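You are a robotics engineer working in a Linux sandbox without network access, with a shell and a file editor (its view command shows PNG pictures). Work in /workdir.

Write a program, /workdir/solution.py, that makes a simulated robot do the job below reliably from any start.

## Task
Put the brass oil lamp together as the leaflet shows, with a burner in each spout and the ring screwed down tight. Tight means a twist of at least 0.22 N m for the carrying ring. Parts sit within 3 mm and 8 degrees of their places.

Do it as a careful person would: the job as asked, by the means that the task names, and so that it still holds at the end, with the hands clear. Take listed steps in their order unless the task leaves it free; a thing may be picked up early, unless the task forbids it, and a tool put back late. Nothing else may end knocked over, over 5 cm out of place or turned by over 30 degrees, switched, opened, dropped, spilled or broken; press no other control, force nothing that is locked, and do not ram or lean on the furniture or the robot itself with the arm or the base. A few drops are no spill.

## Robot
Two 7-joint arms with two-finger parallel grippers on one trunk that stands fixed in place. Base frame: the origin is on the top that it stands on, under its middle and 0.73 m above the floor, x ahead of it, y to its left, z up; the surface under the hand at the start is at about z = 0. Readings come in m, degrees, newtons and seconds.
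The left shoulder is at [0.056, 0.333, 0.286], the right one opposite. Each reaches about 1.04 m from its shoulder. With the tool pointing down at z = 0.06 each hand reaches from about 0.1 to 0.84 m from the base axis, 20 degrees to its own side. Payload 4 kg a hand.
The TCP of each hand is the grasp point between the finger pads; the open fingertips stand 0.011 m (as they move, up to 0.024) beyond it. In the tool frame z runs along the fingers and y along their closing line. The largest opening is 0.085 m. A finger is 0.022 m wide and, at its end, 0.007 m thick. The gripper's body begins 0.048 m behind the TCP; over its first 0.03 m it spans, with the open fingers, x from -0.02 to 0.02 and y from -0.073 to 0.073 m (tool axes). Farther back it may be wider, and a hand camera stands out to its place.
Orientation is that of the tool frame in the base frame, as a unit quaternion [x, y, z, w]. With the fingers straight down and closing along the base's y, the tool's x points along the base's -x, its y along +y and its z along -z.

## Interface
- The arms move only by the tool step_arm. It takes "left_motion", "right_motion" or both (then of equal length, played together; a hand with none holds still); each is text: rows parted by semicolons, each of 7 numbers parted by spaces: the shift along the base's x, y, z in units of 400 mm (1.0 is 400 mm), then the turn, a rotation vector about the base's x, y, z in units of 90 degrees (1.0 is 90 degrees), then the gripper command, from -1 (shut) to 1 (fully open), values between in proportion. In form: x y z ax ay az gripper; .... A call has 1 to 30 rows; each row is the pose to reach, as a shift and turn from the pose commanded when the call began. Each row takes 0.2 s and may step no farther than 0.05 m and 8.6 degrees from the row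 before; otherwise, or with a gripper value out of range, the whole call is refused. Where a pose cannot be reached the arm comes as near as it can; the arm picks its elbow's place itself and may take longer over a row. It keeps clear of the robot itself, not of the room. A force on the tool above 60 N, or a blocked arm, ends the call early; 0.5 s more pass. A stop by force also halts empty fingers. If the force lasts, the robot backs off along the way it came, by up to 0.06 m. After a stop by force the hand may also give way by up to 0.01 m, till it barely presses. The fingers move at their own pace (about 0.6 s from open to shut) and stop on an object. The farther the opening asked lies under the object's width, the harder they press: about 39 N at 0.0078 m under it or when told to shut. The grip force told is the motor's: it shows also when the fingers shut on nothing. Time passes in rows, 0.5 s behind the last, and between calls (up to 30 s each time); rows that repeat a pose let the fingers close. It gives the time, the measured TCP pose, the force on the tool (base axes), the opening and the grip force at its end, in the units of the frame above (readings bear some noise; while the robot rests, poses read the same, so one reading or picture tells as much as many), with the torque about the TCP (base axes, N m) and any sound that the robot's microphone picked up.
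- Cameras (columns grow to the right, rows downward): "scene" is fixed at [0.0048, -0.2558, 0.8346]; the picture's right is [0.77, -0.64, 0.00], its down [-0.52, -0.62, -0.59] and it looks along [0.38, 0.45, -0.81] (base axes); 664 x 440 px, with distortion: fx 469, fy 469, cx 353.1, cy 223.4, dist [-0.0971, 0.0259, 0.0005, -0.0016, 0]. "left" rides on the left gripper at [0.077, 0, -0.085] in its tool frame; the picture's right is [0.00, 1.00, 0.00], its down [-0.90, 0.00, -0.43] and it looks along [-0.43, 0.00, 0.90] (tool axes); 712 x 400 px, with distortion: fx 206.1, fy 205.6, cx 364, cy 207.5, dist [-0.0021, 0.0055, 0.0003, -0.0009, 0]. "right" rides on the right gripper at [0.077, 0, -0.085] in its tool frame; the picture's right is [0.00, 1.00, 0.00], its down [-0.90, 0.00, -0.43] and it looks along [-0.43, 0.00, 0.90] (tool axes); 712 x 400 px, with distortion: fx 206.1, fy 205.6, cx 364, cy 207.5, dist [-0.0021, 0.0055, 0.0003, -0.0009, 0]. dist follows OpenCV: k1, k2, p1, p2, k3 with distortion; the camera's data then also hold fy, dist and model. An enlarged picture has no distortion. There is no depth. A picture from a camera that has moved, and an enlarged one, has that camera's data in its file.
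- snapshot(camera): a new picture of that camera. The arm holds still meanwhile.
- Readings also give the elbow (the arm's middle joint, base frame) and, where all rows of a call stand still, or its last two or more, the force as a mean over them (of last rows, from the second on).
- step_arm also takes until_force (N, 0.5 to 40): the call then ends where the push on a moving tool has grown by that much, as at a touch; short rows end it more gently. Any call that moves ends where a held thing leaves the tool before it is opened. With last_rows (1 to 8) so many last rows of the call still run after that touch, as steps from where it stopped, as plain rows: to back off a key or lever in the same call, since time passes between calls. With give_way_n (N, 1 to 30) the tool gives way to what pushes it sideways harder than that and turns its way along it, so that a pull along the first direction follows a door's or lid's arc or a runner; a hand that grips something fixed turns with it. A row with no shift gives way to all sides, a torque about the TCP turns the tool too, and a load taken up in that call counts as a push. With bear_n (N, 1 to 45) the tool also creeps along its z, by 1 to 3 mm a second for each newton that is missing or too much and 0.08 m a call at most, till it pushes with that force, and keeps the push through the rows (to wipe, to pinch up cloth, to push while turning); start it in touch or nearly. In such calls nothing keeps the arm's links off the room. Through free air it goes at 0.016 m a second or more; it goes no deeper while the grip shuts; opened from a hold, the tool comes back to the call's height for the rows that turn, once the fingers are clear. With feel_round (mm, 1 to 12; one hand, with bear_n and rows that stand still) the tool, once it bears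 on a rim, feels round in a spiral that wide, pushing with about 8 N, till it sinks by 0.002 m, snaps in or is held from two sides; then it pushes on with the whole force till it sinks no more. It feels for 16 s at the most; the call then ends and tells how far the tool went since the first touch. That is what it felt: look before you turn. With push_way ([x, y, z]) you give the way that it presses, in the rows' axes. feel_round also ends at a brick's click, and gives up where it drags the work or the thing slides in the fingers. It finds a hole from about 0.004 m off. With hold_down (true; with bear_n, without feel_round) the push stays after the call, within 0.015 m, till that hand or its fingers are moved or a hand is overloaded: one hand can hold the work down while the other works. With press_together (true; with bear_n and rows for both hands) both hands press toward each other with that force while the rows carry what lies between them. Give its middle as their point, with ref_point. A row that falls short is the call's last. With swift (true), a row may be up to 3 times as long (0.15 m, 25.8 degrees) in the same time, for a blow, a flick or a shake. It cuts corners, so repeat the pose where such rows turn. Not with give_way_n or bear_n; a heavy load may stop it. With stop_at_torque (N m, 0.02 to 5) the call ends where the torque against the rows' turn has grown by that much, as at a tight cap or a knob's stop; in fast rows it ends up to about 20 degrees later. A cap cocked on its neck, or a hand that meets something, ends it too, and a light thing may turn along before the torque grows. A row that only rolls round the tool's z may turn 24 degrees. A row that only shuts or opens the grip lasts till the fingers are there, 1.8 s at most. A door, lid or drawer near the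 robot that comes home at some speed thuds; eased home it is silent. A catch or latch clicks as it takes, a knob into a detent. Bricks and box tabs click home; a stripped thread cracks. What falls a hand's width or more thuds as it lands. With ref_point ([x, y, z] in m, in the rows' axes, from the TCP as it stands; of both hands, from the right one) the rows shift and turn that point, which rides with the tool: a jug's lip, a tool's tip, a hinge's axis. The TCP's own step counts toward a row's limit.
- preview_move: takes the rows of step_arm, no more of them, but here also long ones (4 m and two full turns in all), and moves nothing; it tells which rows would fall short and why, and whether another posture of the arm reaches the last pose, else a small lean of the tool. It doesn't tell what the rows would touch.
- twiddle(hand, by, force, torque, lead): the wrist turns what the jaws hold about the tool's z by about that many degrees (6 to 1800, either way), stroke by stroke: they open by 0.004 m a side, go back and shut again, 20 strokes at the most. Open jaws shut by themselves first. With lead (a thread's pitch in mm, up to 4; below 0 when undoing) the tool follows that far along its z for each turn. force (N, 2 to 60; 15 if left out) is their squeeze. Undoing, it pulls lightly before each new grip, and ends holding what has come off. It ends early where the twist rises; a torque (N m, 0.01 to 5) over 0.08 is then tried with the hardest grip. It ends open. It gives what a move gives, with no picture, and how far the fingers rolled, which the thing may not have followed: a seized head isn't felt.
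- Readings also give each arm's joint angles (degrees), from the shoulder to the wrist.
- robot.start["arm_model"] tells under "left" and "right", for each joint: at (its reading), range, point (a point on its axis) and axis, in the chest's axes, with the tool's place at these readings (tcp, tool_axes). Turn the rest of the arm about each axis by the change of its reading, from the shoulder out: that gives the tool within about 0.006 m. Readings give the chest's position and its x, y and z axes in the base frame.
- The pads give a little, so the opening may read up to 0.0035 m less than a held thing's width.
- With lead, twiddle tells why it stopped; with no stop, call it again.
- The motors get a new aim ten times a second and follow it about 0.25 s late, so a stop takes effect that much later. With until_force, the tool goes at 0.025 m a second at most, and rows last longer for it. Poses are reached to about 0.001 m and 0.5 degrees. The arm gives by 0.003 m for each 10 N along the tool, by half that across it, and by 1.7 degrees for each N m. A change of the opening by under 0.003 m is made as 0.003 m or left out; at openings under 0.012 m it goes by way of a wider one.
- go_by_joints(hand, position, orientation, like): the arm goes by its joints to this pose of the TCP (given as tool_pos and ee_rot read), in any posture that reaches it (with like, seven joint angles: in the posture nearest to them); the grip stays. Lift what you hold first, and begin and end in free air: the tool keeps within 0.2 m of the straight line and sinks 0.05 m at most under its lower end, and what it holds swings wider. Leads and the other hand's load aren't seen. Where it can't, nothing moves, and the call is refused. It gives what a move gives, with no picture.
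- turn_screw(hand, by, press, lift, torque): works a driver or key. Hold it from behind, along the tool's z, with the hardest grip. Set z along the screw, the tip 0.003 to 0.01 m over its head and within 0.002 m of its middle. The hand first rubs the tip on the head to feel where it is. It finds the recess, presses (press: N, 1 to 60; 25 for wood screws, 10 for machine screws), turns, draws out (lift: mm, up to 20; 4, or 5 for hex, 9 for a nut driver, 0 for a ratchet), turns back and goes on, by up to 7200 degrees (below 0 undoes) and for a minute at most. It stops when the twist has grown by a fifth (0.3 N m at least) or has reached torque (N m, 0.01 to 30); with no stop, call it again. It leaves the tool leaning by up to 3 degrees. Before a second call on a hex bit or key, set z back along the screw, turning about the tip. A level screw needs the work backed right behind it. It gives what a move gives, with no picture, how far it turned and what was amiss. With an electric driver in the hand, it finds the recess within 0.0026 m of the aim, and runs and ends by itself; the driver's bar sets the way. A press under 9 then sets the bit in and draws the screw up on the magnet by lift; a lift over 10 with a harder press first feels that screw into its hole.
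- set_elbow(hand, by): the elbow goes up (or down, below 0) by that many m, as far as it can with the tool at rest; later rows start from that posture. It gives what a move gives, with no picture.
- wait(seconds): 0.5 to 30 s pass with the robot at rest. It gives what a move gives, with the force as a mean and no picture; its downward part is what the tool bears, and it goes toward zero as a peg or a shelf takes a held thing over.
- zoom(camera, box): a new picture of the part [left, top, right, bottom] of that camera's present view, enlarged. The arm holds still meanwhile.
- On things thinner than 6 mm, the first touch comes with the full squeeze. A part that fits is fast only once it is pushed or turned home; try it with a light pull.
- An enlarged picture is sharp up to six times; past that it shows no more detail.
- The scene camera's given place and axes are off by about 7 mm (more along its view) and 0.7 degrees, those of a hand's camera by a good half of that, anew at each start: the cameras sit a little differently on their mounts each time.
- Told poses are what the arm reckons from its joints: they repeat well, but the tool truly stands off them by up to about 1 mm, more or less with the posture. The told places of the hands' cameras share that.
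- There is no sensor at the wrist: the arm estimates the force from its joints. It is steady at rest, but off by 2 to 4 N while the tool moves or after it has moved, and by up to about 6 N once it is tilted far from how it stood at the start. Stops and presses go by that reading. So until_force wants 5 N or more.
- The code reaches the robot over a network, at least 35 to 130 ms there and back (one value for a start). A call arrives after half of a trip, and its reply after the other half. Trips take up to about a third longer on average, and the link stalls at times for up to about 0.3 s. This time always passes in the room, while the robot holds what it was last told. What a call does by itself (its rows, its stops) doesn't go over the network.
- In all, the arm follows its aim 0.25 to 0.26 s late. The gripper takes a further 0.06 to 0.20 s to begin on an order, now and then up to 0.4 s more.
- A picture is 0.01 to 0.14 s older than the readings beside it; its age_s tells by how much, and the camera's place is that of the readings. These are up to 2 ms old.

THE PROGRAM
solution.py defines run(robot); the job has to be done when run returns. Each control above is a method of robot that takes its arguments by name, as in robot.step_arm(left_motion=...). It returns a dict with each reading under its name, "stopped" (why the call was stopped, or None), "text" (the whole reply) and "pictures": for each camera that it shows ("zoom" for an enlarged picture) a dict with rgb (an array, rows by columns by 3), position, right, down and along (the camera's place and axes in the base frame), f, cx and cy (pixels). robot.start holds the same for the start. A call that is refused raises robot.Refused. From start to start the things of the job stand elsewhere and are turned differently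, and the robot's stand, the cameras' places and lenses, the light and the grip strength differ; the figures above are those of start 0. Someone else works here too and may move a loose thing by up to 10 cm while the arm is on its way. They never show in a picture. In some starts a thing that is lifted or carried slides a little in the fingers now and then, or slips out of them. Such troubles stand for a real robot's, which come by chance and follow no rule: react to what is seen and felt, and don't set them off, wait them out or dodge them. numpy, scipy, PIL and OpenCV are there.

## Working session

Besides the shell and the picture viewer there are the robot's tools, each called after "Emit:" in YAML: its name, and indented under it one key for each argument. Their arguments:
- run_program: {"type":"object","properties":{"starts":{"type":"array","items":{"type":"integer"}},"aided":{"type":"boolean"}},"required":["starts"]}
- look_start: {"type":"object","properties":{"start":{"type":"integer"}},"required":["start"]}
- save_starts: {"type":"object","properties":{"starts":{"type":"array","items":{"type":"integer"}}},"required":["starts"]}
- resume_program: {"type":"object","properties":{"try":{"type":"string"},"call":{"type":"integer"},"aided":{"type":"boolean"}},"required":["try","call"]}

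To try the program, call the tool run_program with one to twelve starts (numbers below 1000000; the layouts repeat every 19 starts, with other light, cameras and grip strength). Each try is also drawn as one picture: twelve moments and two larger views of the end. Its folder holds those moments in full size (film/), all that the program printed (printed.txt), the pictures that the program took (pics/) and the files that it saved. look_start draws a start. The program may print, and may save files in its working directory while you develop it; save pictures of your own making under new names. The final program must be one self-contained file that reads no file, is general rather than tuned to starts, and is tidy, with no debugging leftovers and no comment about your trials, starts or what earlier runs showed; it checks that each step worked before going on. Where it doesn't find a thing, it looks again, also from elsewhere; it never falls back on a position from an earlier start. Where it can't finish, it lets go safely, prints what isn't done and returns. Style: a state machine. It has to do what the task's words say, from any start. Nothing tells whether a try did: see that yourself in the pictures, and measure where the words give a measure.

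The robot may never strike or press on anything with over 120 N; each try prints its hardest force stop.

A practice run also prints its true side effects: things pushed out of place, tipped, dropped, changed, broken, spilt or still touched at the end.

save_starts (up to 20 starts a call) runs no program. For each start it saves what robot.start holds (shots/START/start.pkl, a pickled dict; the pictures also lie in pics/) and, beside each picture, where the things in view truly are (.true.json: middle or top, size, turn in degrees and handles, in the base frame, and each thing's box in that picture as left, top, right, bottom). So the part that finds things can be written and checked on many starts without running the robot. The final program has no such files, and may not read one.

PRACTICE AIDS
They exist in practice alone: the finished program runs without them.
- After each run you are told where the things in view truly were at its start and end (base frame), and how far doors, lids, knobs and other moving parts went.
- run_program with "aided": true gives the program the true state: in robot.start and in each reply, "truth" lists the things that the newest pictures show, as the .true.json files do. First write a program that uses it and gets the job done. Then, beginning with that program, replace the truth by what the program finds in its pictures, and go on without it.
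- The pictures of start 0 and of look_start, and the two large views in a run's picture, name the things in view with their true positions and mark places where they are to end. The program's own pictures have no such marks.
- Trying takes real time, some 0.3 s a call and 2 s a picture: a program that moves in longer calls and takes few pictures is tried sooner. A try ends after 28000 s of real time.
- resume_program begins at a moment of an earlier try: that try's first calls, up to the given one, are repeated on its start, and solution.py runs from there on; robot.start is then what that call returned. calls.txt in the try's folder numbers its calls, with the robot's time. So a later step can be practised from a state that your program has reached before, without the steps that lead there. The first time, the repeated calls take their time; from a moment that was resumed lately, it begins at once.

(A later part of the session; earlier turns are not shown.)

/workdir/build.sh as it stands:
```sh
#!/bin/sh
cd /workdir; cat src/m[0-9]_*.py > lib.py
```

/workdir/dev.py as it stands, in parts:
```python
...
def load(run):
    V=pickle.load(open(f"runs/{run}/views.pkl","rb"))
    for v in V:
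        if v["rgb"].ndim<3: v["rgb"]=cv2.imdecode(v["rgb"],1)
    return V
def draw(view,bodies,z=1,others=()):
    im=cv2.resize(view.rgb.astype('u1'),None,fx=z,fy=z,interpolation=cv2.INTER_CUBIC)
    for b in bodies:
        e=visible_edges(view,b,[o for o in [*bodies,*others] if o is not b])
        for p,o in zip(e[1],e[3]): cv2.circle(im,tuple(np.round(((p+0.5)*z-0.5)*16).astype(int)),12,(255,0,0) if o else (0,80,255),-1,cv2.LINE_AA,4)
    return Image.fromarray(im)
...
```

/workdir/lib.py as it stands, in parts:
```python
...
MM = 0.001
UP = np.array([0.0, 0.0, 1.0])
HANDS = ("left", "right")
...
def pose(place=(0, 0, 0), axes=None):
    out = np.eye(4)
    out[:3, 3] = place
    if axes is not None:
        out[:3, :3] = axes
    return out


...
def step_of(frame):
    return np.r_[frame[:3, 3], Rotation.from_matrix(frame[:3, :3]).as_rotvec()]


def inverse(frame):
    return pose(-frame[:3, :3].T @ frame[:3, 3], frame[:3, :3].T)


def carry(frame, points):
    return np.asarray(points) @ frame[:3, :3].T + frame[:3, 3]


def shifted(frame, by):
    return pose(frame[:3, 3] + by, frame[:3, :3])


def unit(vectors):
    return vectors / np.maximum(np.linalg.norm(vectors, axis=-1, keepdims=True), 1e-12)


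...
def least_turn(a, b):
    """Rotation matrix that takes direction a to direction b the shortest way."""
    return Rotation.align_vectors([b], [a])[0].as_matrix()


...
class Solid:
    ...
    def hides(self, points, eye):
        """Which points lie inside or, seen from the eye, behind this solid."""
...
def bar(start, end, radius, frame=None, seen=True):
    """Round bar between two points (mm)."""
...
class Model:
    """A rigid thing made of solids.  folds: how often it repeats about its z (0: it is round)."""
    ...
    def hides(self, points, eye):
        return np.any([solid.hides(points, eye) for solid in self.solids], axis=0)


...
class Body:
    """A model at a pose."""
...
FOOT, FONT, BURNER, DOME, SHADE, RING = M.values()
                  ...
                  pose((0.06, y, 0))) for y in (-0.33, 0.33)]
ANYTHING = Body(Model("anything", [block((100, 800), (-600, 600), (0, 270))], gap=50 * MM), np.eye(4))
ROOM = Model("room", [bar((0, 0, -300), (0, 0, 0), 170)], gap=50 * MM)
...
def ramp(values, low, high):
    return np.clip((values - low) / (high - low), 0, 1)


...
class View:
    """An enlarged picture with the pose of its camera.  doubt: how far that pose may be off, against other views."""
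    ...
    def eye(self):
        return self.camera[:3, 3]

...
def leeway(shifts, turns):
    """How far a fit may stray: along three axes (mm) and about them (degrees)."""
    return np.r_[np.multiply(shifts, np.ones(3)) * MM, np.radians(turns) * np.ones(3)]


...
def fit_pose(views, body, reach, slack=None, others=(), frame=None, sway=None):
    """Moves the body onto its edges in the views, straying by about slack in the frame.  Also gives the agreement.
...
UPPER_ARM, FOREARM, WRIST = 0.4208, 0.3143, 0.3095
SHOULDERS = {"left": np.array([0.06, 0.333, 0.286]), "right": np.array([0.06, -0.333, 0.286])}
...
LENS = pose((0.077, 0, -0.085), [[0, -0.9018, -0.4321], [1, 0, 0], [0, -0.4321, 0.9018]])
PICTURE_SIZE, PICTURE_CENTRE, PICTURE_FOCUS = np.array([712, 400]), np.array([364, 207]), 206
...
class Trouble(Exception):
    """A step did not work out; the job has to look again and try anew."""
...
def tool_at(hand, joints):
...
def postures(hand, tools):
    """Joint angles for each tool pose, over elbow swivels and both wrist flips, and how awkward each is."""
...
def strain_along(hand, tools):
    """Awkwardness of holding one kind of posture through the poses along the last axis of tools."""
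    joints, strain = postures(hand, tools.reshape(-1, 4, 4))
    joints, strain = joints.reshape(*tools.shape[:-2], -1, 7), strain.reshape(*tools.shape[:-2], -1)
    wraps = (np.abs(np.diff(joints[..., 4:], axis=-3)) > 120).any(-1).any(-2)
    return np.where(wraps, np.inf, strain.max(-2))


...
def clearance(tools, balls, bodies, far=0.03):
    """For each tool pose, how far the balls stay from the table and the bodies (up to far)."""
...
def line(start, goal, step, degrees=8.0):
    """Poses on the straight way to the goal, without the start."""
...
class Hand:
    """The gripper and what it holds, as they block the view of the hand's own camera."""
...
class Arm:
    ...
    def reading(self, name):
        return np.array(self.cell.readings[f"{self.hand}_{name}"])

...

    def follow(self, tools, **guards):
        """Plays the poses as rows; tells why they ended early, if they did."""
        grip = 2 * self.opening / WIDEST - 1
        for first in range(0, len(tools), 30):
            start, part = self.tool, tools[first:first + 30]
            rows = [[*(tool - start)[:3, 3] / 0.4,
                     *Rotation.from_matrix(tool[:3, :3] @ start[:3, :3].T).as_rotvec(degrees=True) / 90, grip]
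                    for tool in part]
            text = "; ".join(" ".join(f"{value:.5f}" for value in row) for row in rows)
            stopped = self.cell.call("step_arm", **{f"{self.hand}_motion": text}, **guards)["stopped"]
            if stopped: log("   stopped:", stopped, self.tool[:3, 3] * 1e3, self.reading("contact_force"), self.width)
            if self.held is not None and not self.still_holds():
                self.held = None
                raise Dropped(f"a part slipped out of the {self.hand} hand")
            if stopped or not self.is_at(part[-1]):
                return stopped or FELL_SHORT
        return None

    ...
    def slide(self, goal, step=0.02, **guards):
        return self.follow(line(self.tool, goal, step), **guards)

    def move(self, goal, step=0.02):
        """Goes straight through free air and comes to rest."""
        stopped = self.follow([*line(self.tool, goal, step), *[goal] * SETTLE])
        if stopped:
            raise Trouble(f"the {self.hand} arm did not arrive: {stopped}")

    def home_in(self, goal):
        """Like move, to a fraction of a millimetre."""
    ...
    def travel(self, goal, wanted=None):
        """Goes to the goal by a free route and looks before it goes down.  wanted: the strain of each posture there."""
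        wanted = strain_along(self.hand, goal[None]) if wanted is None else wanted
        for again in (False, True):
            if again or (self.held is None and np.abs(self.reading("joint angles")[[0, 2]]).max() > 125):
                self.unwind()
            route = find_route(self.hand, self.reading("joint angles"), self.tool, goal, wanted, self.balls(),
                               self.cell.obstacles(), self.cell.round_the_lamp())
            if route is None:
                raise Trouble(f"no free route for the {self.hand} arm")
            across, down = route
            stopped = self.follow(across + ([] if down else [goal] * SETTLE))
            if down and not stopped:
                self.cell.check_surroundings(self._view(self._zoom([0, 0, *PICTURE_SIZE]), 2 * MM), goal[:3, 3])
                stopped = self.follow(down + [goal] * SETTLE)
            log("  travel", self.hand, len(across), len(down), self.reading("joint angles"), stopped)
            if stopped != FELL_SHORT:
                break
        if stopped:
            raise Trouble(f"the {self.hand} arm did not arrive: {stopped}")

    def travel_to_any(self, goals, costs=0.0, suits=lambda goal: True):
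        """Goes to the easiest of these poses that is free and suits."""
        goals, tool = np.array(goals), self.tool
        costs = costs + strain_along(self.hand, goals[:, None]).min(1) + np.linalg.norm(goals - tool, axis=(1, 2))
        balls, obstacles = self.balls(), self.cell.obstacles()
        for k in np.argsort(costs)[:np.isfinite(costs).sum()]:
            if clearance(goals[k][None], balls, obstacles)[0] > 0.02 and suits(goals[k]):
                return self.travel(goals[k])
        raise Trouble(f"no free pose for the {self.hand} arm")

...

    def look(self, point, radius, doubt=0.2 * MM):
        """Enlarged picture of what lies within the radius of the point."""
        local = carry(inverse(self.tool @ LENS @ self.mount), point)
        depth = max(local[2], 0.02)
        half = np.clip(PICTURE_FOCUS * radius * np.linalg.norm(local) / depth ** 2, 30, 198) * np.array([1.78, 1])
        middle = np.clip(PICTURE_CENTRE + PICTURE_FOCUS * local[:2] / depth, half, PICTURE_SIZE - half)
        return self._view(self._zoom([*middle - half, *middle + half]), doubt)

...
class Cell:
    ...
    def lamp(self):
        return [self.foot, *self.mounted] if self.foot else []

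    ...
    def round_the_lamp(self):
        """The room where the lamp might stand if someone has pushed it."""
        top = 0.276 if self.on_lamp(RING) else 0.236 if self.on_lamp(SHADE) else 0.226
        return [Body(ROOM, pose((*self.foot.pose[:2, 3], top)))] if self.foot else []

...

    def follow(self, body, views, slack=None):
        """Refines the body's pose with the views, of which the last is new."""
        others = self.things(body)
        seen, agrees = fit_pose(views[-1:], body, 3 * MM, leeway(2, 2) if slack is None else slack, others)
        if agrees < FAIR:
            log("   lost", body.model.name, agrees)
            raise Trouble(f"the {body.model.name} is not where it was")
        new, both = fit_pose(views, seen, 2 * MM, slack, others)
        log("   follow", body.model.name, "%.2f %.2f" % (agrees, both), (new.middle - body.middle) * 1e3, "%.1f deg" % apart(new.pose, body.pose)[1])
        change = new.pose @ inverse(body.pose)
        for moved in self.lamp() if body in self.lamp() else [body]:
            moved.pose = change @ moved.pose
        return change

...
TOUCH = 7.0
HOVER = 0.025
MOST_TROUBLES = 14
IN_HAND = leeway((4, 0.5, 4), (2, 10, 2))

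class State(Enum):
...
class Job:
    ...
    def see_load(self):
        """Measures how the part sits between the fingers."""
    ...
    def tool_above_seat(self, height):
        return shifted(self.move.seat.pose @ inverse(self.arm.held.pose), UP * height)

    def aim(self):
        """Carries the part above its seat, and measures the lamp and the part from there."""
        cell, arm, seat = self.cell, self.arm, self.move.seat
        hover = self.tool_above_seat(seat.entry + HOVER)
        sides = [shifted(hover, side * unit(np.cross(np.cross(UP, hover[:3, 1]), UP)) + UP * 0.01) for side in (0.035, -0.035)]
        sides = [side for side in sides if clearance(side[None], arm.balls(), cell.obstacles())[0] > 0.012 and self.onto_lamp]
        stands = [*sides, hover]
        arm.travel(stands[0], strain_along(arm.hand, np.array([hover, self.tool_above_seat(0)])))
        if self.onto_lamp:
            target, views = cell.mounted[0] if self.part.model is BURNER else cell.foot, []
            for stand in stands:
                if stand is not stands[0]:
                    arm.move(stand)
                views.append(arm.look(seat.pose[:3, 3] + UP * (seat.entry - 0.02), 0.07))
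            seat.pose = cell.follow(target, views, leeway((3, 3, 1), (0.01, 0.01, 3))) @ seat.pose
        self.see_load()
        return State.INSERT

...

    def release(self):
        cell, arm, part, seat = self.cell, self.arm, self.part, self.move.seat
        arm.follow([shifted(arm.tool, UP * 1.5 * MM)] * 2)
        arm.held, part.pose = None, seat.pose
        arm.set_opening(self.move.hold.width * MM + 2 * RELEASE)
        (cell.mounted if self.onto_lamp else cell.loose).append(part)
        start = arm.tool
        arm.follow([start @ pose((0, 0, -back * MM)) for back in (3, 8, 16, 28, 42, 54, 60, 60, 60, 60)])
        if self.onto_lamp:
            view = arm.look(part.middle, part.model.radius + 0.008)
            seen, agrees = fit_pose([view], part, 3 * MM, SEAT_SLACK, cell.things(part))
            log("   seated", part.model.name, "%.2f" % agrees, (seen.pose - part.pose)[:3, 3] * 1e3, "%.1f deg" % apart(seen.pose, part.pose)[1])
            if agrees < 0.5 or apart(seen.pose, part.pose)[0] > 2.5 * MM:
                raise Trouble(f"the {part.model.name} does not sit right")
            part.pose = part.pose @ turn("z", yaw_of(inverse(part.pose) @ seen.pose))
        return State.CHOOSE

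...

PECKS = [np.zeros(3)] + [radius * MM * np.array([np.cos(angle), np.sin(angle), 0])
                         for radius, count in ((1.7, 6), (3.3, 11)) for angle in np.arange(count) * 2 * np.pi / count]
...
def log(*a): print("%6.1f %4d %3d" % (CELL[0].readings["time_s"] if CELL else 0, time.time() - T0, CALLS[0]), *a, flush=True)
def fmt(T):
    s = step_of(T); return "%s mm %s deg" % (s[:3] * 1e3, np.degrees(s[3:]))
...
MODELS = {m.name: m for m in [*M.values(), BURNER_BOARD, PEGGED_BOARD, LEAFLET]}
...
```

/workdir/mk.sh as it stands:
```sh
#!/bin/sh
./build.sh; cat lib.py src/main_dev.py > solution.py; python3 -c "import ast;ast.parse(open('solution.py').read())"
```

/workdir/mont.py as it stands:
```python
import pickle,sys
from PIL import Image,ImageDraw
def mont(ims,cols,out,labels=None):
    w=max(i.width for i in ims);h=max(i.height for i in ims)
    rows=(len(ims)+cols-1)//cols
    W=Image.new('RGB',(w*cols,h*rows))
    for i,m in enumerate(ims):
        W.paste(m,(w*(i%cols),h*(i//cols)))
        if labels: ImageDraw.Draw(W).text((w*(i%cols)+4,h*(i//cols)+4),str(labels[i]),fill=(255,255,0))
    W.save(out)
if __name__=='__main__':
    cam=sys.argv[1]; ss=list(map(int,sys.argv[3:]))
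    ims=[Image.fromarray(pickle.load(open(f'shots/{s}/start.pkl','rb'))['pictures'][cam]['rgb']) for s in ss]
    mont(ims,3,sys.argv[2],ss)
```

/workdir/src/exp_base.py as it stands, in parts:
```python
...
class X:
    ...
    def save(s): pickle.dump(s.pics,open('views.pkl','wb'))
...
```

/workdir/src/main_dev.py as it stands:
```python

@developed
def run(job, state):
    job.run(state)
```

```bash
cd /workdir; cat runs/019_start0/log.txt; tail -22 runs/019_start4/log.txt
```

```text
   0.0    0   0 == CLEAR
  10.0    5   4   travel left 30 0 [-93.1  14.8 -56.4  82.9  12.7  88.6  -7.6] None
  18.5   10   6   travel right 33 0 [-14.2   9.7  44.5  84.9  -6.6  88.3  13.5] None
  18.5   10   6 == SURVEY
  21.9   12   8   travel left 7 0 [-81.9 -13.5 -61.   89.6 -11.8  97.2  20.1] None
  24.7   15  13   travel left 6 0 [-100.1  -28.9  -92.3   71.5  -30.1  104.9   -1.1] None
  27.3   19  18   travel left 2 0 [-90.5 -28.2 -87.4  90.6 -28.3  90.6   2.9] None
  30.4   21  20   travel left 9 0 [-122.1  -28.1  -84.   104.8  -35.2  104.1  -15.6] None
  40.5   29  25   travel left 36 2 [ -48.    16.  -123.4  117.4   36.5   57.8  119.3] None
  44.2   31  27   travel left 12 0 [-104.3  -43.7 -119.    62.6  -12.    90.    95.8] None
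  51.8   37  31   travel left 25 3 [-148.4  -40.2 -128.    63.6  -48.9  106.   -48.9] None
  65.0   44  35   travel left 9 0 [  5.    3.9  11.6 106.6 -20.4  85.5 -48.9] None
  65.0   46  36 calibrate left [-1.58  2.01 -0.51] mm [ 0.54 -0.23 -0.34] deg [395.17 139.94  -0.84] 0.9545175169022742
  68.9   48  37   travel left 9 0 [-25.2   8.6  30.9  84.7  -4.6  88.   11.1] None
  72.3   50  39   travel right 7 0 [15.5 -6.2 13.6 91.5  1.5 94.9 -2. ] None
  75.1   54  44   travel right 6 0 [ 35.5  11.4   2.4  73.   -0.3  95.5 -33.4] None
  77.8   58  49   travel right 4 0 [ 47.3  21.2  -2.1  77.    0.8  81.8 -49.3] None
  80.7   60  51   travel right 8 0 [ 59.2  35.  -16.2  56.1   9.1  90.1 -12.5] None
  85.2   63  53   travel right 16 0 [ 38.7  14.2 -36.4  97.   35.1  68.3  93.6] None
  87.9   65  55   travel right 6 0 [ 66.3  47.1 -29.8  42.9  46.   91.7  95.1] None
  93.5   69  59   travel right 17 1 [ 34.   39.3 -19.9  49.   12.7  93.5  11.2] None
  98.0   72  61   travel right 16 0 [ 32.3  16.2 -45.8  96.7  38.6  70.4  90.7] None
  98.0   73  62 calibrate right [-1.57 -0.97 -1.98] mm [0.12 0.13 0.03] deg [395.71 139.95  -0.49] 0.9793681495809156
  98.0   76  62 found font [314.62 383.94  34.57] 0
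  98.0   77  62 found shade holder [395.6  -92.1   37.42] 0
  98.0   77  62 found dome [504.01 410.24  32.63] 1
  98.0   78  62 found ring [ 301.47 -158.21   12.09] 85
  98.0   79  62 found burner [340.77  -9.62  22.42] 0
  98.0   79  62 found burner [340.78 -61.29  22.77] 3
  98.0   80  62 found burner [166.81 -34.21  16.21] 1
  98.0   83  62 found burner [387.72  26.69  15.96] 2
  98.0   83  62 == CHOOSE
 116.4   92  64   travel right 30 0 [-35.1   8.4  18.6  84.1  -2.7  87.8   8.9] None
 122.4   96  67   travel left 8 5 [ 10.   10.5   5.7 119.7  -1.5  49.6 -63.4] None
 126.3   99  71   travel left 6 3 [-22.2  17.7  27.  117.8 -12.3  72.   -3.6] None
 126.3  100  72 inspect font [np.float64(0.97)] [314.85 381.71  38.21] 0.1
 126.3  100  72 == PLAN
 126.3  102  72    grip font 52 cost 0.9 left gap [3.9  4.71] [-25.   1.   9.  -2. 181. 108.] cover 0.93
 126.3  102  72 plan font True left 0.9 [395.71 139.95  99.51] 0
 126.3  102  72 == PICK
 135.8  108  76   travel left 16 2 [  26.7   39.9   48.2  110.4  -20.2   66.6 -142.9] None
 135.8  109  77    follow font 0.91 0.95 [-0.17  0.35  0.08] 0.0 deg
 138.1  112  79    follow font 0.91 0.94 [0.13 0.1  0.05] 0.0 deg
 142.0  114  81    at grip [-0.   -0.47  0.01] mm [ 0.05 -0.11  0.07] deg [ 0.2 -1.6  0.8]
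 143.9  116  82    shut 0.0506 38.5 [-0.3 -0.3 -0.2] [ 0.41 -0.3  -0.13] mm [-0.25  0.15 -0.11] deg
 146.4  120  84    in hand font 0.97 [-1.44 -0.12 -1.72] mm [ 0.33 -0.7   0.07] deg 0.0506
 146.4  120  84 == AIM
 157.1  132  86   travel left 42 0 [ 37.2  13.   36.6 103.6 148.9 -80.4 -54.2] None
 160.9  139  91    follow foot 0.94 0.90 [-1.28 -0.51 -0.22] 0.0 deg
 160.9  140  92    in hand font 0.95 [ 0.78 -0.19  0.48] mm [0.02 0.58 0.02] deg 0.0506
 160.9  140  92 == INSERT
 163.3  142  93    home 0.30 mm 0.31 deg
 164.7  144  94    home 0.28 mm 0.47 deg
 166.1  145  95    home 0.93 mm 0.33 deg
 167.5  147  96    home 0.44 mm 0.17 deg
 169.3  149  97    stopped: stopped in row 6 (left hand): the force on the tool changed by as much as was asked; the commanded pose now lies on the row's line, as far along as the tool got [397.4 145.5 253.3] [ 0.7  0.6 -4.7] 0.0506
 169.3  149  97    lower 116.0 -> 122.3 [0.44 0.46] [ 0.7  0.6 -4.7] [-0.08  0.01  0.08]
 171.4  152  99    home 0.24 mm 0.52 deg
 172.8  153 100    home 0.05 mm 0.25 deg
 174.6  155 101    stopped: stopped in row 6 (left hand): the force on the tool changed by as much as was asked; the commanded pose now lies on the row's line, as far along as the tool got [398.5 144.6 254.1] [ 0.1 -2.  -4. ] 0.0499
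 174.6  155 101    lower 116.0 -> 123.1 [ 1.6  -0.41] [ 0.1 -2.  -4. ] [ 0.18 -0.14  0.1 ]
 176.7  158 103    home 0.80 mm 0.33 deg
 178.1  160 104    home 0.31 mm 0.33 deg
 179.5  161 105    home 0.33 mm 0.47 deg
 180.8  162 106    home 0.32 mm 0.43 deg
 183.4  165 107    lower 116.0 -> 116.2 [0.96 1.41] [ 0.2 -0.4 -2.6] [0.01 0.01 0.15]
 184.9  166 108    stopped: stopped in row 5 (left hand): the force on the tool changed by as much as was asked; the commanded pose now lies on the row's line, as far along as the tool got [398.5 145.8 238.9] [-0.6 -1.6 -3.6] 0.0499
 184.9  166 108    lower 4.0 -> 107.9 [1.33 0.85] [-0.6 -1.6 -3.6] [ 0.22 -0.03  0.16]
 184.9  166 108 TROUBLE the font stuck above its seat
 184.9  166 108 == RECOVER
  18.2   10   6   travel right 30 0 [-30.    8.5  24.7  84.4  -3.4  87.8   9.6] None
  18.2   10   6 == SURVEY
  21.6   12   8   travel left 7 0 [-5.4 -6.  -4.4 91.4 -0.3 94.5  0.9] None
  24.4   15  13   travel left 6 0 [ 17.9  12.8 -21.1  72.2   4.7  95.9 -38.1] None
  27.1   19  18   travel left 3 0 [ 21.5   2.5 -24.4  96.3   1.   81.5 -46. ] None
  30.1   21  20   travel left 9 0 [ -1.8  -6.9  -1.3 116.4 -21.6  84.1 -54.4] None
  36.3   25  22   travel left 20 0 [ -30.3  -48.   -50.9  116.4  -42.8   72.7 -163.5] None
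  37.9   27  24   travel left 13 3 [ -48.7  -48.5  -49.8   94.6  -42.1   94.4 -175.4] out of reach
  50.3   34  27   travel left 16 0 [ 48.   32.6 -22.   67.3  31.1  97.6  51.6] None
  57.6   40  31   travel left 25 2 [ 21.1  23.3   9.6  80.3 -27.5  85.7 -67.8] None
  60.1   42  33   travel left 6 0 [ 13.8  -7.6  12.1 116.7 -20.3  83.1 -57.1] None
  60.1   43  34 calibrate left [-1.38  0.11  9.26] mm [-0.12  0.4  -0.25] deg [311.37 101.82   0.1 ] 0.970517448856799
  64.0   45  35   travel left 10 0 [-14.8   9.8  43.8  84.6  -6.5  88.5  13.3] None
  67.4   46  37   travel right 7 0 [-3.1 -5.7 -2.5 91.2 -0.2 94.7  0.6] None
  70.1   49  42   travel right 6 0 [ 19.4  12.6 -18.9  72.1   4.   96.1 -37.5] None
  72.7   53  47   travel right 4 0 [ 34.1  11.6 -25.   91.6   5.   77.8 -59.8] None
  75.2   55  49   travel right 6 0 [ 61.4  43.9 -20.2  40.1  14.   97.6 -74.6] None
  77.3   57  51   travel right 27 0 [ 48.7  39.1 -39.8  54.7 -17.2  59.8 -71.7] out of reach
  77.3   57  52 jump refused it found no way there; nothing moved
  78.2   58  53   travel right 20 0 [ 48.6  39.1 -39.9  54.8 -17.3  59.7 -71.6] out of reach
  78.2   58  53 TROUBLE the right arm did not arrive: out of reach
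  78.2   58  53 == RECOVER
```

```bash
cd /workdir; cat > /tmp/t1.py <<'E'
from dev import *
V=load('019_start0')
P=[v for v in V if v['name']=='AIM']
ims=[]
for v in P:
    w=View(v,v['mount'],v['cast']);bs=[Body(MODELS[n],T) for n,T in v['bodies'] if n=='foot']
    print(fmt(inverse(v['tool']@LENS)@w.told), w.rgb.shape, w.f)
    held=Body(FONT,v['held'][1]);ims.append(draw(w,bs+[held]))
mont(ims[-4:],2).save('/tmp/a.png') if False else None
W=np.vstack([np.hstack([np.array(i) for i in ims[-4:-2]]),np.hstack([np.array(i) for i in ims[-2:]])]);Image.fromarray(W).save('/tmp/a.png')
for s in range(0,19,3):
    d=pickle.load(open(f'shots/{s}/start.pkl','rb'))
    for h in HANDS:
        p=d['pictures'][h];T=pose(d[h+'_tool_pos'],Rotation.from_quat(d[h+'_ee_rot']).as_matrix())
        print(s,h,fmt(inverse(T@LENS)@pose(p['position'],np.array([p[k] for k in ('right','down','along')]).T)),p['f'],p['cx'],p['cy'])
E
cp /tmp/t1.py t1.py; python3 t1.py
```

```text
[-0.23  0.08 -0.29] mm [ 0.27 -0.08  0.04] deg (398, 712, 3) 548.5
[-0.25 -0.05 -0.35] mm [ 0.25 -0.12 -0.02] deg (398, 712, 3) 541.5
[-0.46 -0.25 -0.32] mm [ 0.19 -0.01 -0.01] deg (398, 712, 3) 527.3
[-0.46 -0.25 -0.32] mm [ 0.19 -0.01 -0.01] deg (398, 712, 3) 271.2
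0 left [-0.25  0.71 -0.16] mm [ 0.18 -0.12 -0.09] deg 206.1 364.0 207.5
0 right [-0.57  1.11 -0.3 ] mm [ 0.13 -0.03 -0.01] deg 206.1 364.0 207.5
3 left [0.28 0.45 0.15] mm [0.23 0.09 0.04] deg 206.1 364.0 207.5
3 right [0.25 1.03 0.16] mm [ 0.23  0.11 -0.06] deg 206.1 364.0 207.5
6 left [0.1  0.63 0.08] mm [ 0.06 -0.02 -0.01] deg 206.1 364.0 207.5
6 right [ 0.1   1.16 -0.05] mm [ 0.12 -0.01 -0.1 ] deg 206.1 364.0 207.5
9 left [-0.4   0.26 -0.54] mm [ 0.04 -0.05 -0.02] deg 206.1 364.0 207.5
9 right [-0.5  -0.06 -1.09] mm [ 0.12 -0.04 -0.06] deg 206.1 364.0 207.5
12 left [ 0.3   0.67 -0.01] mm [-0.03  0.05  0.04] deg 206.1 364.0 207.5
12 right [ 0.53  0.98 -0.2 ] mm [-0.03  0.05  0.09] deg 206.1 364.0 207.5
15 left [-0.2  -0.32 -0.26] mm [ 0.22 -0.03 -0.03] deg 206.1 364.0 207.5
15 right [-0.35 -0.21  1.28] mm [ 0.28  0.   -0.09] deg 206.1 364.0 207.5
18 left [-0.52  0.54  0.04] mm [ 0.09  0.02 -0.02] deg 206.1 364.0 207.5
18 right [-0.5  1.2 -0.2] mm [ 0.09 -0.07  0.01] deg 206.1 364.0 207.5
```

View /tmp/a.png

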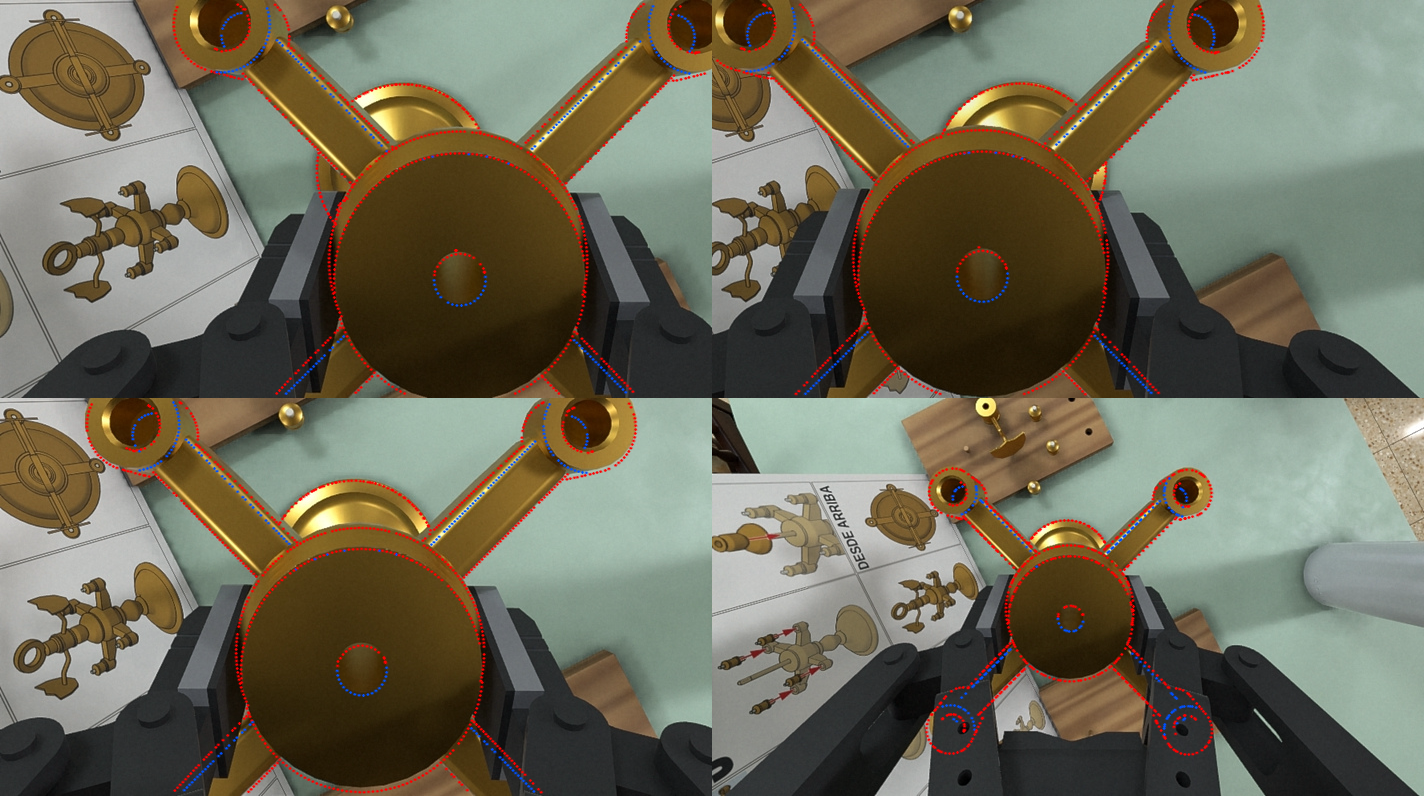

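```bash
cd /workdir; cat > t1.py <<'E'
from dev import *
for run in ['019_start0','019_start4','017_start3']:
  V=load(run)
  for h in HANDS:
    last=None;R=[]
    for v in V:
        if v['hand']!=h: continue
        w=View(v,v['mount'],v['cast'] or (0,0))
        s=step_of(inverse(v['tool'])@w.told@inverse(LENS))*[1e3,1e3,1e3,57.3,57.3,57.3];R.append(s)
        if run=='019_start0' and h=='left': print(v['name'],'%.1f'%v['time'],s,v['tool'][:3,3]*1e3,v.get('age_s'))
    print(run,h,len(R),np.mean(R,0),np.std(R,0))
E
python3 t1.py; python3 -c "
import pickle
d=pickle.load(open('shots/0/start.pkl','rb'));print(d['text'][:1500]);print({k:v for k,v in d['pictures']['left'].items() if k!='rgb'});print(d['arm_model']['left'])"
```

```text
SURVEY 21.9 [ 0.14  0.08 -0.24 -0.07  0.17  0.04] [330.6 329.6 420.4] 0.039
SURVEY 24.7 [ 0.42  0.01 -0.43 -0.07  0.05 -0.03] [390.  110.1 419.8] 0.036
SURVEY 27.3 [ 0.45  0.37  0.02 -0.05  0.05  0.02] [364.8 135.5 344.8] 0.043
SURVEY 30.4 [-0.07  0.43 -0.32 -0.02  0.13  0.09] [317.7 248.8 314.9] 0.032
SURVEY 38.9 [-0.91 -0.02  0.05  0.11  0.01  0.02] [276.8  61.1 354.6] 0.026
SURVEY 40.5 [-0.54  0.02  0.37  0.03  0.07 -0.08] [276.2  60.5 315.3] 0.047
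SURVEY 44.2 [-0.05 -0.44  0.07  0.09  0.14 -0.05] [465.9  19.3 313.9] 0.034
SURVEY 49.9 [-0.43  0.11 -0.09 -0.06  0.06  0.06] [528.4 128.9 395.4] 0.033
SURVEY 51.8 [-0.4   0.52 -0.02  0.    0.12  0.07] [527.5 127.6 314.3] 0.04
SURVEY 65.0 [-0.44  0.36  0.22 -0.05  0.06 -0.  ] [317.8 249.9 315.2] 0.023
CHOOSE 119.4 [-0.25  0.29 -0.2  -0.14  0.08 -0.01] [379.2 302.1 379.8] 0.039
CHOOSE 122.4 [-0.12  0.17 -0.27 -0.07  0.02 -0.02] [378.4 300.  187.5] 0.015
CHOOSE 124.4 [-0.69 -0.09 -0.1  -0.08 -0.04 -0.03] [245.4 456.9 270.5] 0.041
CHOOSE 126.3 [-0.52  0.61 -0.17 -0.11  0.08  0.02] [245. 458. 190.] 0.014
PICK 134.2 [ 0.04 -0.42  0.03  0.05  0.13  0.01] [352.1 378.7 189.9] 0.033
PICK 135.8 [-0.03 -0.49 -0.15  0.05  0.1  -0.03] [350.9 378.8 111.5] 0.041
PICK 138.1 [-0.26 -0.3  -0.37  0.06  0.09 -0.02] [334.1 379.9  75.3] 0.04
PICK 146.4 [-0.08 -0.19 -0.12  0.18  0.09 -0.01] [322.4 381.7 108.3] 0.027
AIM 157.1 [ 0.46 -0.41  0.07  0.05  0.27  0.07] [367.7 160.8 288.3] 0.036
AIM 159.2 [ 0.57 -0.47  0.03  0.11  0.25  0.04] [428.7 128.7 287.8] 0.042
AIM 160.9 [ 0.65 -0.48  0.07  0.01  0.19 -0.  ] [398.6 144.4 278.6] 0.039
AIM 160.9 [ 0.65 -0.48  0.07  0.01  0.19 -0.  ] [398.6 144.4 278.6] 0.031
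019_start0 left 22 [-0.07 -0.04 -0.07  0.    0.1   0.01] [0.44 0.35 0.19 0.08 0.07 0.04]
019_start0 right 9 [-0.29  0.34 -0.47 -0.02  0.08 -0.01] [0.72 0.72 0.28 0.11 0.07 0.03]
019_start4 left 9 [-0.45  0.05 -0.19  0.03  0.09  0.  ] [0.41 0.27 0.14 0.08 0.08 0.04]
019_start4 right 4 [-0.87  0.64 -0.8   0.03  0.04 -0.  ] [0.1  0.13 0.14 0.02 0.05 0.02]
017_start3 left 26 [-0.01  0.03  0.05  0.01  0.1  -0.06] [0.24 0.15 0.16 0.08 0.08 0.05]
017_start3 right 28 [-0.   -0.04 -0.27 -0.    0.06 -0.05] [0.35 0.4  0.18 0.05 0.07 0.05]
time_s: 0.0
left_tool_pos: [0.4278, 0.3349, 0.3439]
left_ee_rot: [0.001, 1.0, 0.0, 0.001]
left_contact_force: [0.0, 0.0, 0.2]
left_ft_torque: [0.0, 0.01, 0.01]
left_width: 0.0851
left_gripper_force: 0.1
left_joint angles: [-55.4, 36.1, -95.7, 89.6, 35.9, 93.6, 141.1]
left_elbow: [0.1881, 0.537, 0.63]
right_tool_pos: [0.3713, -0.0572, 0.3263]
right_ee_rot: [0.0, 1.0, -0.001, 0.001]
right_contact_force: [0.0, 0.0, 0.0]
right_ft_torque: [-0.03, -0.01, 0.02]
right_width: 0.0851
right_gripper_force: 0.1
right_joint angles: [31.4, 15.1, -13.0, 85.7, 3.5, 79.5, 135.5]
right_elbow: [0.155, -0.2781, 0.6922]
chest position: [0.0, 0.0002, 0.2858]
chest axes: [[1.0, 0.0, 0.0], [0.0, 1.0, 0.0], [0.0, 0.0, 1.0]]
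{'position': array([0.3512, 0.3348, 0.4292]), 'right': array([ 0.0015,  1.    , -0.0026]), 'down': array([ 9.023e-01, -3.000e-04,  4.311e-01]), 'along': array([ 0.4311, -0.003 , -0.9023]), 'f': 206.1, 'cx': 364.0, 'cy': 207.5, 'fy': 205.6, 'dist': array([-0.0021,  0.0055,  0.0003, -0.0009,  0.    ]), 'model': 'radial', 'age_s': 0.033}
{'at': [-55.4, 36.06, -95.72, 89.62, 35.94, 93.6, 141.05], 'range': [[-175.0, 175.0], [-126.0, 126.0], [-175.0, 175.0], [2.0, 145.0], [-175.0, 175.0], [-117.0, 117.0], [-175.0, 175.0]], 'point': [[0.06, 0.33, -0.1283], [0.0556, 0.3331, 0.0], [0.1206, 0.4386, 0.1701], [0.1875, 0.5367, 0.3439], [0.3457, 0.4019, 0.361], [0.4277, 0.3352, 0.3678], [0.4278, 0.335, 0.2003]], 'axis': [[0.0, 0.0, -1.0], [-0.8232, 0.5678, 0.0], [0.3342, 0.4845, 0.8084], [0.5388, 0.6055, -0.5857], [0.7755, -0.6281, 0.064], [0.6294, 0.7771, 0.0], [0.001, -0.0008, -1.0]], 'slides': [False, False, False, False, False, False, False], 'tcp': [0.4279, 0.3349, 0.0583], 'tool_axes': [[-1.0, 0.001, -0.001], [0.001, 1.0, -0.0008], [0.001, -0.0008, -1.0]]}
```

View /workdir/runs/019_start4/film.png

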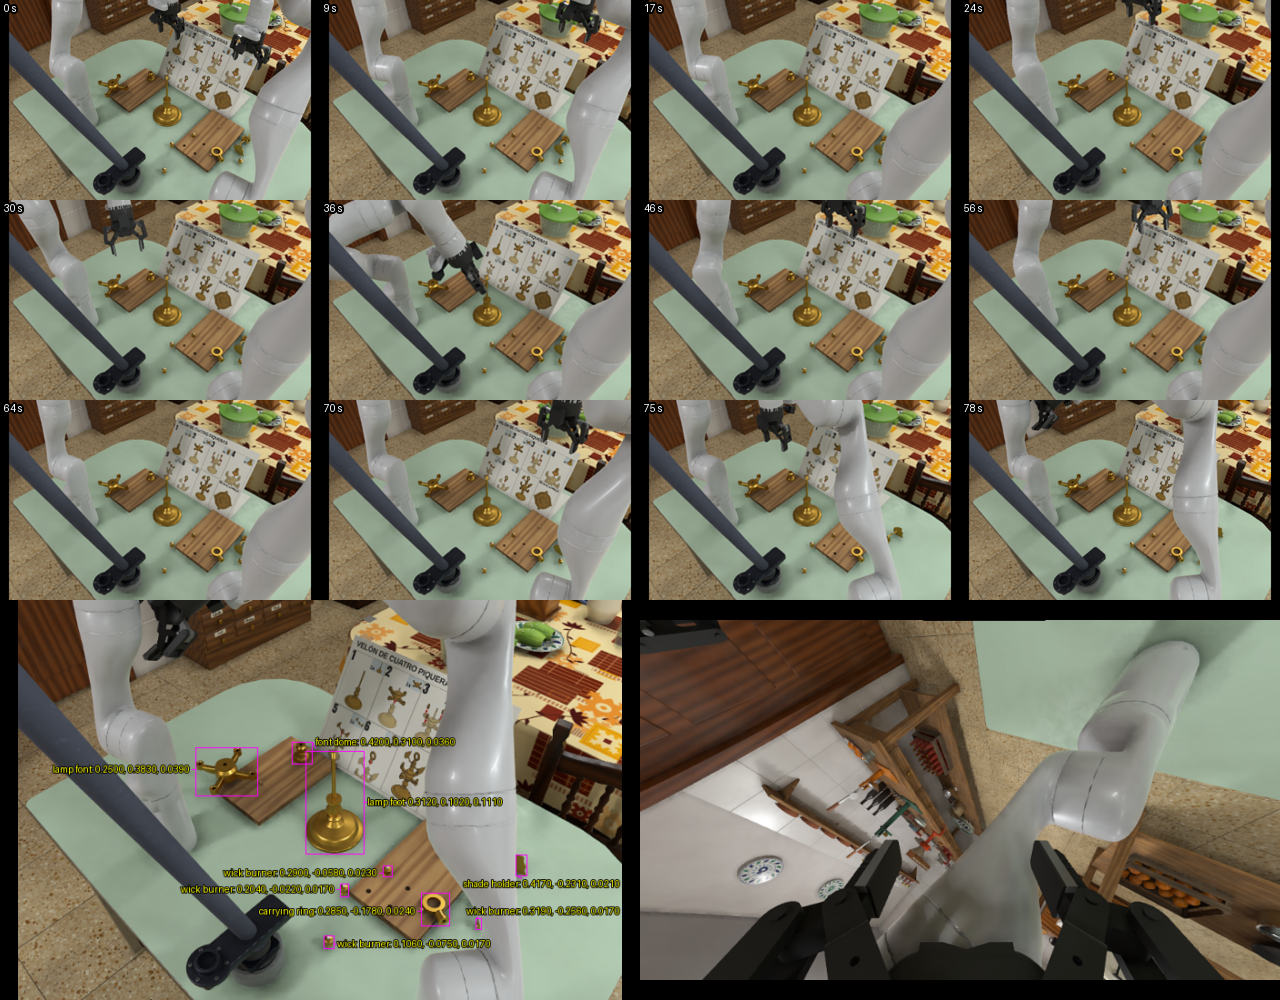

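```bash
cd /workdir; tail -4 runs/019_start4/calls.txt | cut -c1-400; python3 - <<'E'
from dev import *
print(tool_at('right',np.array([[48.7,39.1,-39.8,54.7,-17.2,59.8,-71.7]]))[0]); print(tool_at('left',np.array([[-48.7,-48.5,-49.8,94.6,-42.1,94.4,-175.4]]))[0])
E
```

```text
49 75.2 s step_arm
50 75.2 s zoom
51 77.3 s step_arm
52 78.2 s step_arm
[[ 0.86 -0.21 -0.47  0.14]
 [ 0.15 -0.76  0.63  0.37]
 [-0.49 -0.61 -0.62  0.44]
 [ 0.    0.    0.    1.  ]]
[[-0.91  0.25  0.35  0.24]
 [ 0.22  0.97 -0.1   0.02]
 [-0.36 -0.02 -0.93  0.41]
 [ 0.    0.    0.    1.  ]]
```

```bash
cd /workdir; cat > ed.py <<'E'
def sub(path, old, new, count=1):
    p='src/'+path if not path.startswith('src') else path
    import glob
    p=glob.glob(p+'*')[0]
    s=open(p).read()
    assert s.count(old)>=1, (p, old)
    assert count!=1 or s.count(old)==1, (p, 'many', old)
    open(p,'w').write(s.replace(old,new))
def between(path, first, last, new):
    """replaces from first up to (not including) last"""
    import glob
    p=glob.glob('src/'+path+'*')[0]; s=open(p).read()
    a=s.index(first); b=len(s) if last is None else s.index(last,a+1)
    open(p,'w').write(s[:a]+new+s[b:])
E
python3 - <<'E'
from ed import *
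sub('m2','ANYTHING = ','LIMB = Model("limb", [bar((0, 0, -50), (0, 0, 400), 75)], gap=20 * MM)\nANYTHING = ')
sub('m4','''    def follow(self, tools''','''    def limbs(self):
        tool = self.tool
        joints = [SHOULDERS[self.hand], self.reading("elbow"), carry(tool, -WRIST * UP), tool[:3, 3]]
        return [Body(LIMB, pose(a, least_turn(UP, b - a))) for a, b in zip(joints, joints[1:])]

    def obstacles(self):
        return self.cell.obstacles() + [limb for arm in self.cell.arms.values() if arm is not self for limb in arm.limbs()]

    def follow(self, tools''')
sub('m4','''                               self.cell.obstacles(), self.cell.round_the_lamp())''','''                               self.obstacles(), self.cell.round_the_lamp())''')
between('m4','        goals, tool = np.array(goals), self.tool','        for k in np.argsort(costs)','''        joints, strain = postures(self.hand, goals)
        costs = costs + (strain + np.abs(joints - self.reading("joint angles"))[..., 3:].sum(-1) / 80).min(1)
        balls, obstacles = self.balls(), self.obstacles()
''')
between('m7','    def aim(self)','    def release','''    def sighting_poses(self, hover, feature):
        """Poses beside the hover pose from which the camera sees the feature past the load, in the order to visit."""
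        arm, spot = self.arm, feature.mean(0)
        offsets = np.array([(x, y, z) for x in np.linspace(-0.1, 0.1, 9) for y in np.linspace(-0.1, 0.1, 9) for z in (0, 0.03)])
        stands = np.array([shifted(hover, offset) for offset in offsets])
        ways = unit((stands @ LENS)[:, :3, 3] - spot)
        costs = (10 * np.array([1 - arm.share_seen(stand, feature) for stand in stands]) + 20 * np.linalg.norm(offsets, axis=1)
                 + np.minimum(strain_along(arm.hand, stands[:, None]).min(1), 30) - 2 * np.linalg.norm(ways[:, :2], axis=1))
        balls, obstacles, chosen = arm.balls(), arm.obstacles(), [hover]
        least = min(clearance(hover[None], balls, obstacles)[0] - 2 * MM, 0.012)
        for _ in range(2):
            k = next(k for k in np.argsort(costs) if clearance(line(chosen[0], stands[k], 0.01), balls, obstacles).min() > least)
            chosen.insert(0, stands[k])
            costs += 6 * ramp(ways @ ways[k], 0.75, 1)
        return chosen

    def aim(self):
        """Carries the part above its seat, and measures the lamp and the part from there."""
        cell, arm, seat = self.cell, self.arm, self.move.seat
        hover = self.tool_above_seat(seat.entry + HOVER)
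        wanted = strain_along(arm.hand, np.array([hover, self.tool_above_seat(0)]))
        if self.onto_lamp:
            target, views = cell.mounted[0] if self.part.model is BURNER else cell.foot, []
            mouth = seat.pose[:3, 3] + UP * seat.entry
            feature = carry(target.pose, target.model.sparse)
            feature = feature[np.linalg.norm(feature - mouth, axis=1) < 0.018]
            feature = mouth + (feature - mouth) * 1.5 + UP * 2 * MM
            for stand in self.sighting_poses(hover, feature):
                arm.move(stand) if views else arm.travel(stand, wanted)
                views.append(arm.look(mouth - UP * 0.02, 0.06))
            seat.pose = shifted(seat.pose, cell.follow(target, views, SIGHTING, pose(mouth), keep=False) @ np.r_[mouth, 1] @ np.eye(4, 3) - mouth)
        else:
            arm.travel(hover, wanted)
        self.see_load()
        return State.INSERT

    def height(self):
        """How high the held part is above its seat."""
        return self.arm.load.pose[2, 3] - self.move.seat.pose[2, 3]

    def lower(self, height, step):
        """Goes straight down until the part is that high above its seat or touches."""
        self.arm.slide(shifted(self.arm.tool, UP * (height - self.height())), step, until_force=TOUCH)
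        log("   lower", "%.1f -> %.1f" % (height * 1e3, self.height() * 1e3), (self.arm.load.pose - self.move.seat.pose)[:2, 3] * 1e3, self.arm.reading("contact_force"), self.arm.reading("ft_torque"))

    def insert(self):
        arm, entry = self.arm, self.move.seat.entry
        self.lamp_touched |= self.onto_lamp
        if self.part.model is RING and self.onto_lamp:
            return State.SCREW
        arm.home_in(shifted(self.tool_above_seat(entry + 3 * MM), TRY))
        for height, step in ((entry - 22 * MM, 2 * MM), (4 * MM, 4 * MM), (-4 * MM, 1 * MM)):
            for _ in range(3):
                if self.height() > height + MM:
                    self.lower(max(height, -4 * MM), step)
                if self.height() < max(height, 0) + 2.5 * MM:
                    break
                arm.follow([arm.tool] * 2, bear_n=8, feel_round=4, push_way=[0, 0, -1])
                log("   felt", self.height() * 1e3, (self.arm.load.pose - self.move.seat.pose)[:2, 3] * 1e3, arm.cell.readings["text"][:900])
            else:
                raise Trouble(f"the {self.part.model.name} stuck above its seat")
        return State.RELEASE

''')
between('m7','PECKS = [',None,'TRY = np.array([0.002, 0, 0])\n')
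sub('m7','IN_HAND = ','SIGHTING = leeway((3, 3, 1.5), (0.5, 0.5, 3))\nIN_HAND = ')
sub('m6','def follow(self, body, views, slack=None):','def follow(self, body, views, slack=None, frame=None, keep=True):')
sub('m6','if slack is None else slack, others)','if slack is None else slack, others, frame)')
sub('m6','fit_pose(views, seen, 2 * MM, slack, others)','fit_pose(views, seen, 2 * MM, slack, others, frame)')
sub('m6','''        for moved in self.lamp() if body in self.lamp() else [body]:
''','''        if frame is not None: log("      at frame", fmt(inverse(frame) @ change @ frame))
        for moved in (self.lamp() if body in self.lamp() else [body]) if keep else []:
''')
sub('m4','''    def look(self, point''','''    def share_seen(self, tool, points):
        """How many of the points the camera would see with the tool at that pose."""
        camera = tool @ LENS
        local = carry(inverse(camera), points)
        seen = (np.abs(local[:, :2]) * PICTURE_FOCUS < local[:, 2:] * 0.4 * PICTURE_SIZE).all(1)
        for blocker in (Hand(tool, self.width), Body(self.held.model, tool @ self.held.pose), *self.cell.lamp()):
            if seen.any():
                seen[seen] = ~blocker.hides(points[seen], camera[:3, 3])
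        return seen.mean()

    def look(self, point''')
E
./mk.sh; echo "019_start0 84 AIM" > resume.txt
```

```text
(no output)
```

Emit:
resume_program:
  try: "019_start0"
  call: 84
  aided: true

```text
start 0: the program ran to its end; ended at 325 s after 102 calls; force stops 0; side effects: none; picture: runs/020_start0/film.png
truly, at the start (base frame, m): lamp foot middle [0.395, 0.141, 0.111], turned -68.0 degrees; lamp font middle [0.315, 0.383, 0.039], turned -50.0 degrees; wick burner middle [0.387, 0.028, 0.017], turned -94.0 degrees; wick burner middle [0.167, -0.033, 0.017], turned 49.0 degrees; wick burner middle [0.34, -0.008, 0.023], turned -90.0 degrees; wick burner middle [0.34, -0.06, 0.023], turned -90.0 degrees; font dome middle [0.503, 0.41, 0.036], turned 105.0 degrees; shade holder middle [0.395, -0.09, 0.04], turned 93.0 degrees; carrying ring middle [0.301, -0.157, 0.013], turned 84.0 degrees; burner board middle [0.385, -0.06, 0.013], turned -90.0 degrees; pegged board middle [0.385, 0.36, 0.013], turned -90.0 degrees; lamp leaflet middle [0.606, 0.15, 0.133], turned -90.0 degrees
truly, at the end (base frame, m): lamp foot middle [0.395, 0.141, 0.111], turned -68.0 degrees; lamp font middle [0.395, 0.141, 0.123], turned 23.0 degrees; wick burner middle [0.421, 0.08, 0.141], turned -143.0 degrees; wick burner middle [0.167, -0.033, 0.017], turned 49.0 degrees; wick burner middle [0.34, -0.008, 0.023], turned -90.0 degrees; wick burner middle [0.455, 0.168, 0.141], turned 43.0 degrees; font dome middle [0.503, 0.41, 0.036], turned 105.0 degrees; shade holder middle [0.395, -0.09, 0.04], turned 93.0 degrees; carrying ring middle [0.301, -0.157, 0.013], turned 83.0 degrees; lamp leaflet middle [0.606, 0.15, 0.133], turned -90.0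 degrees; burner board middle [0.385, -0.06, 0.013], turned -90.0 degrees; pegged board middle [0.385, 0.36, 0.013], turned -90.0 degrees
end t=324 mounted=3 tight=False troubles=['release: the burner does not sit right']
```

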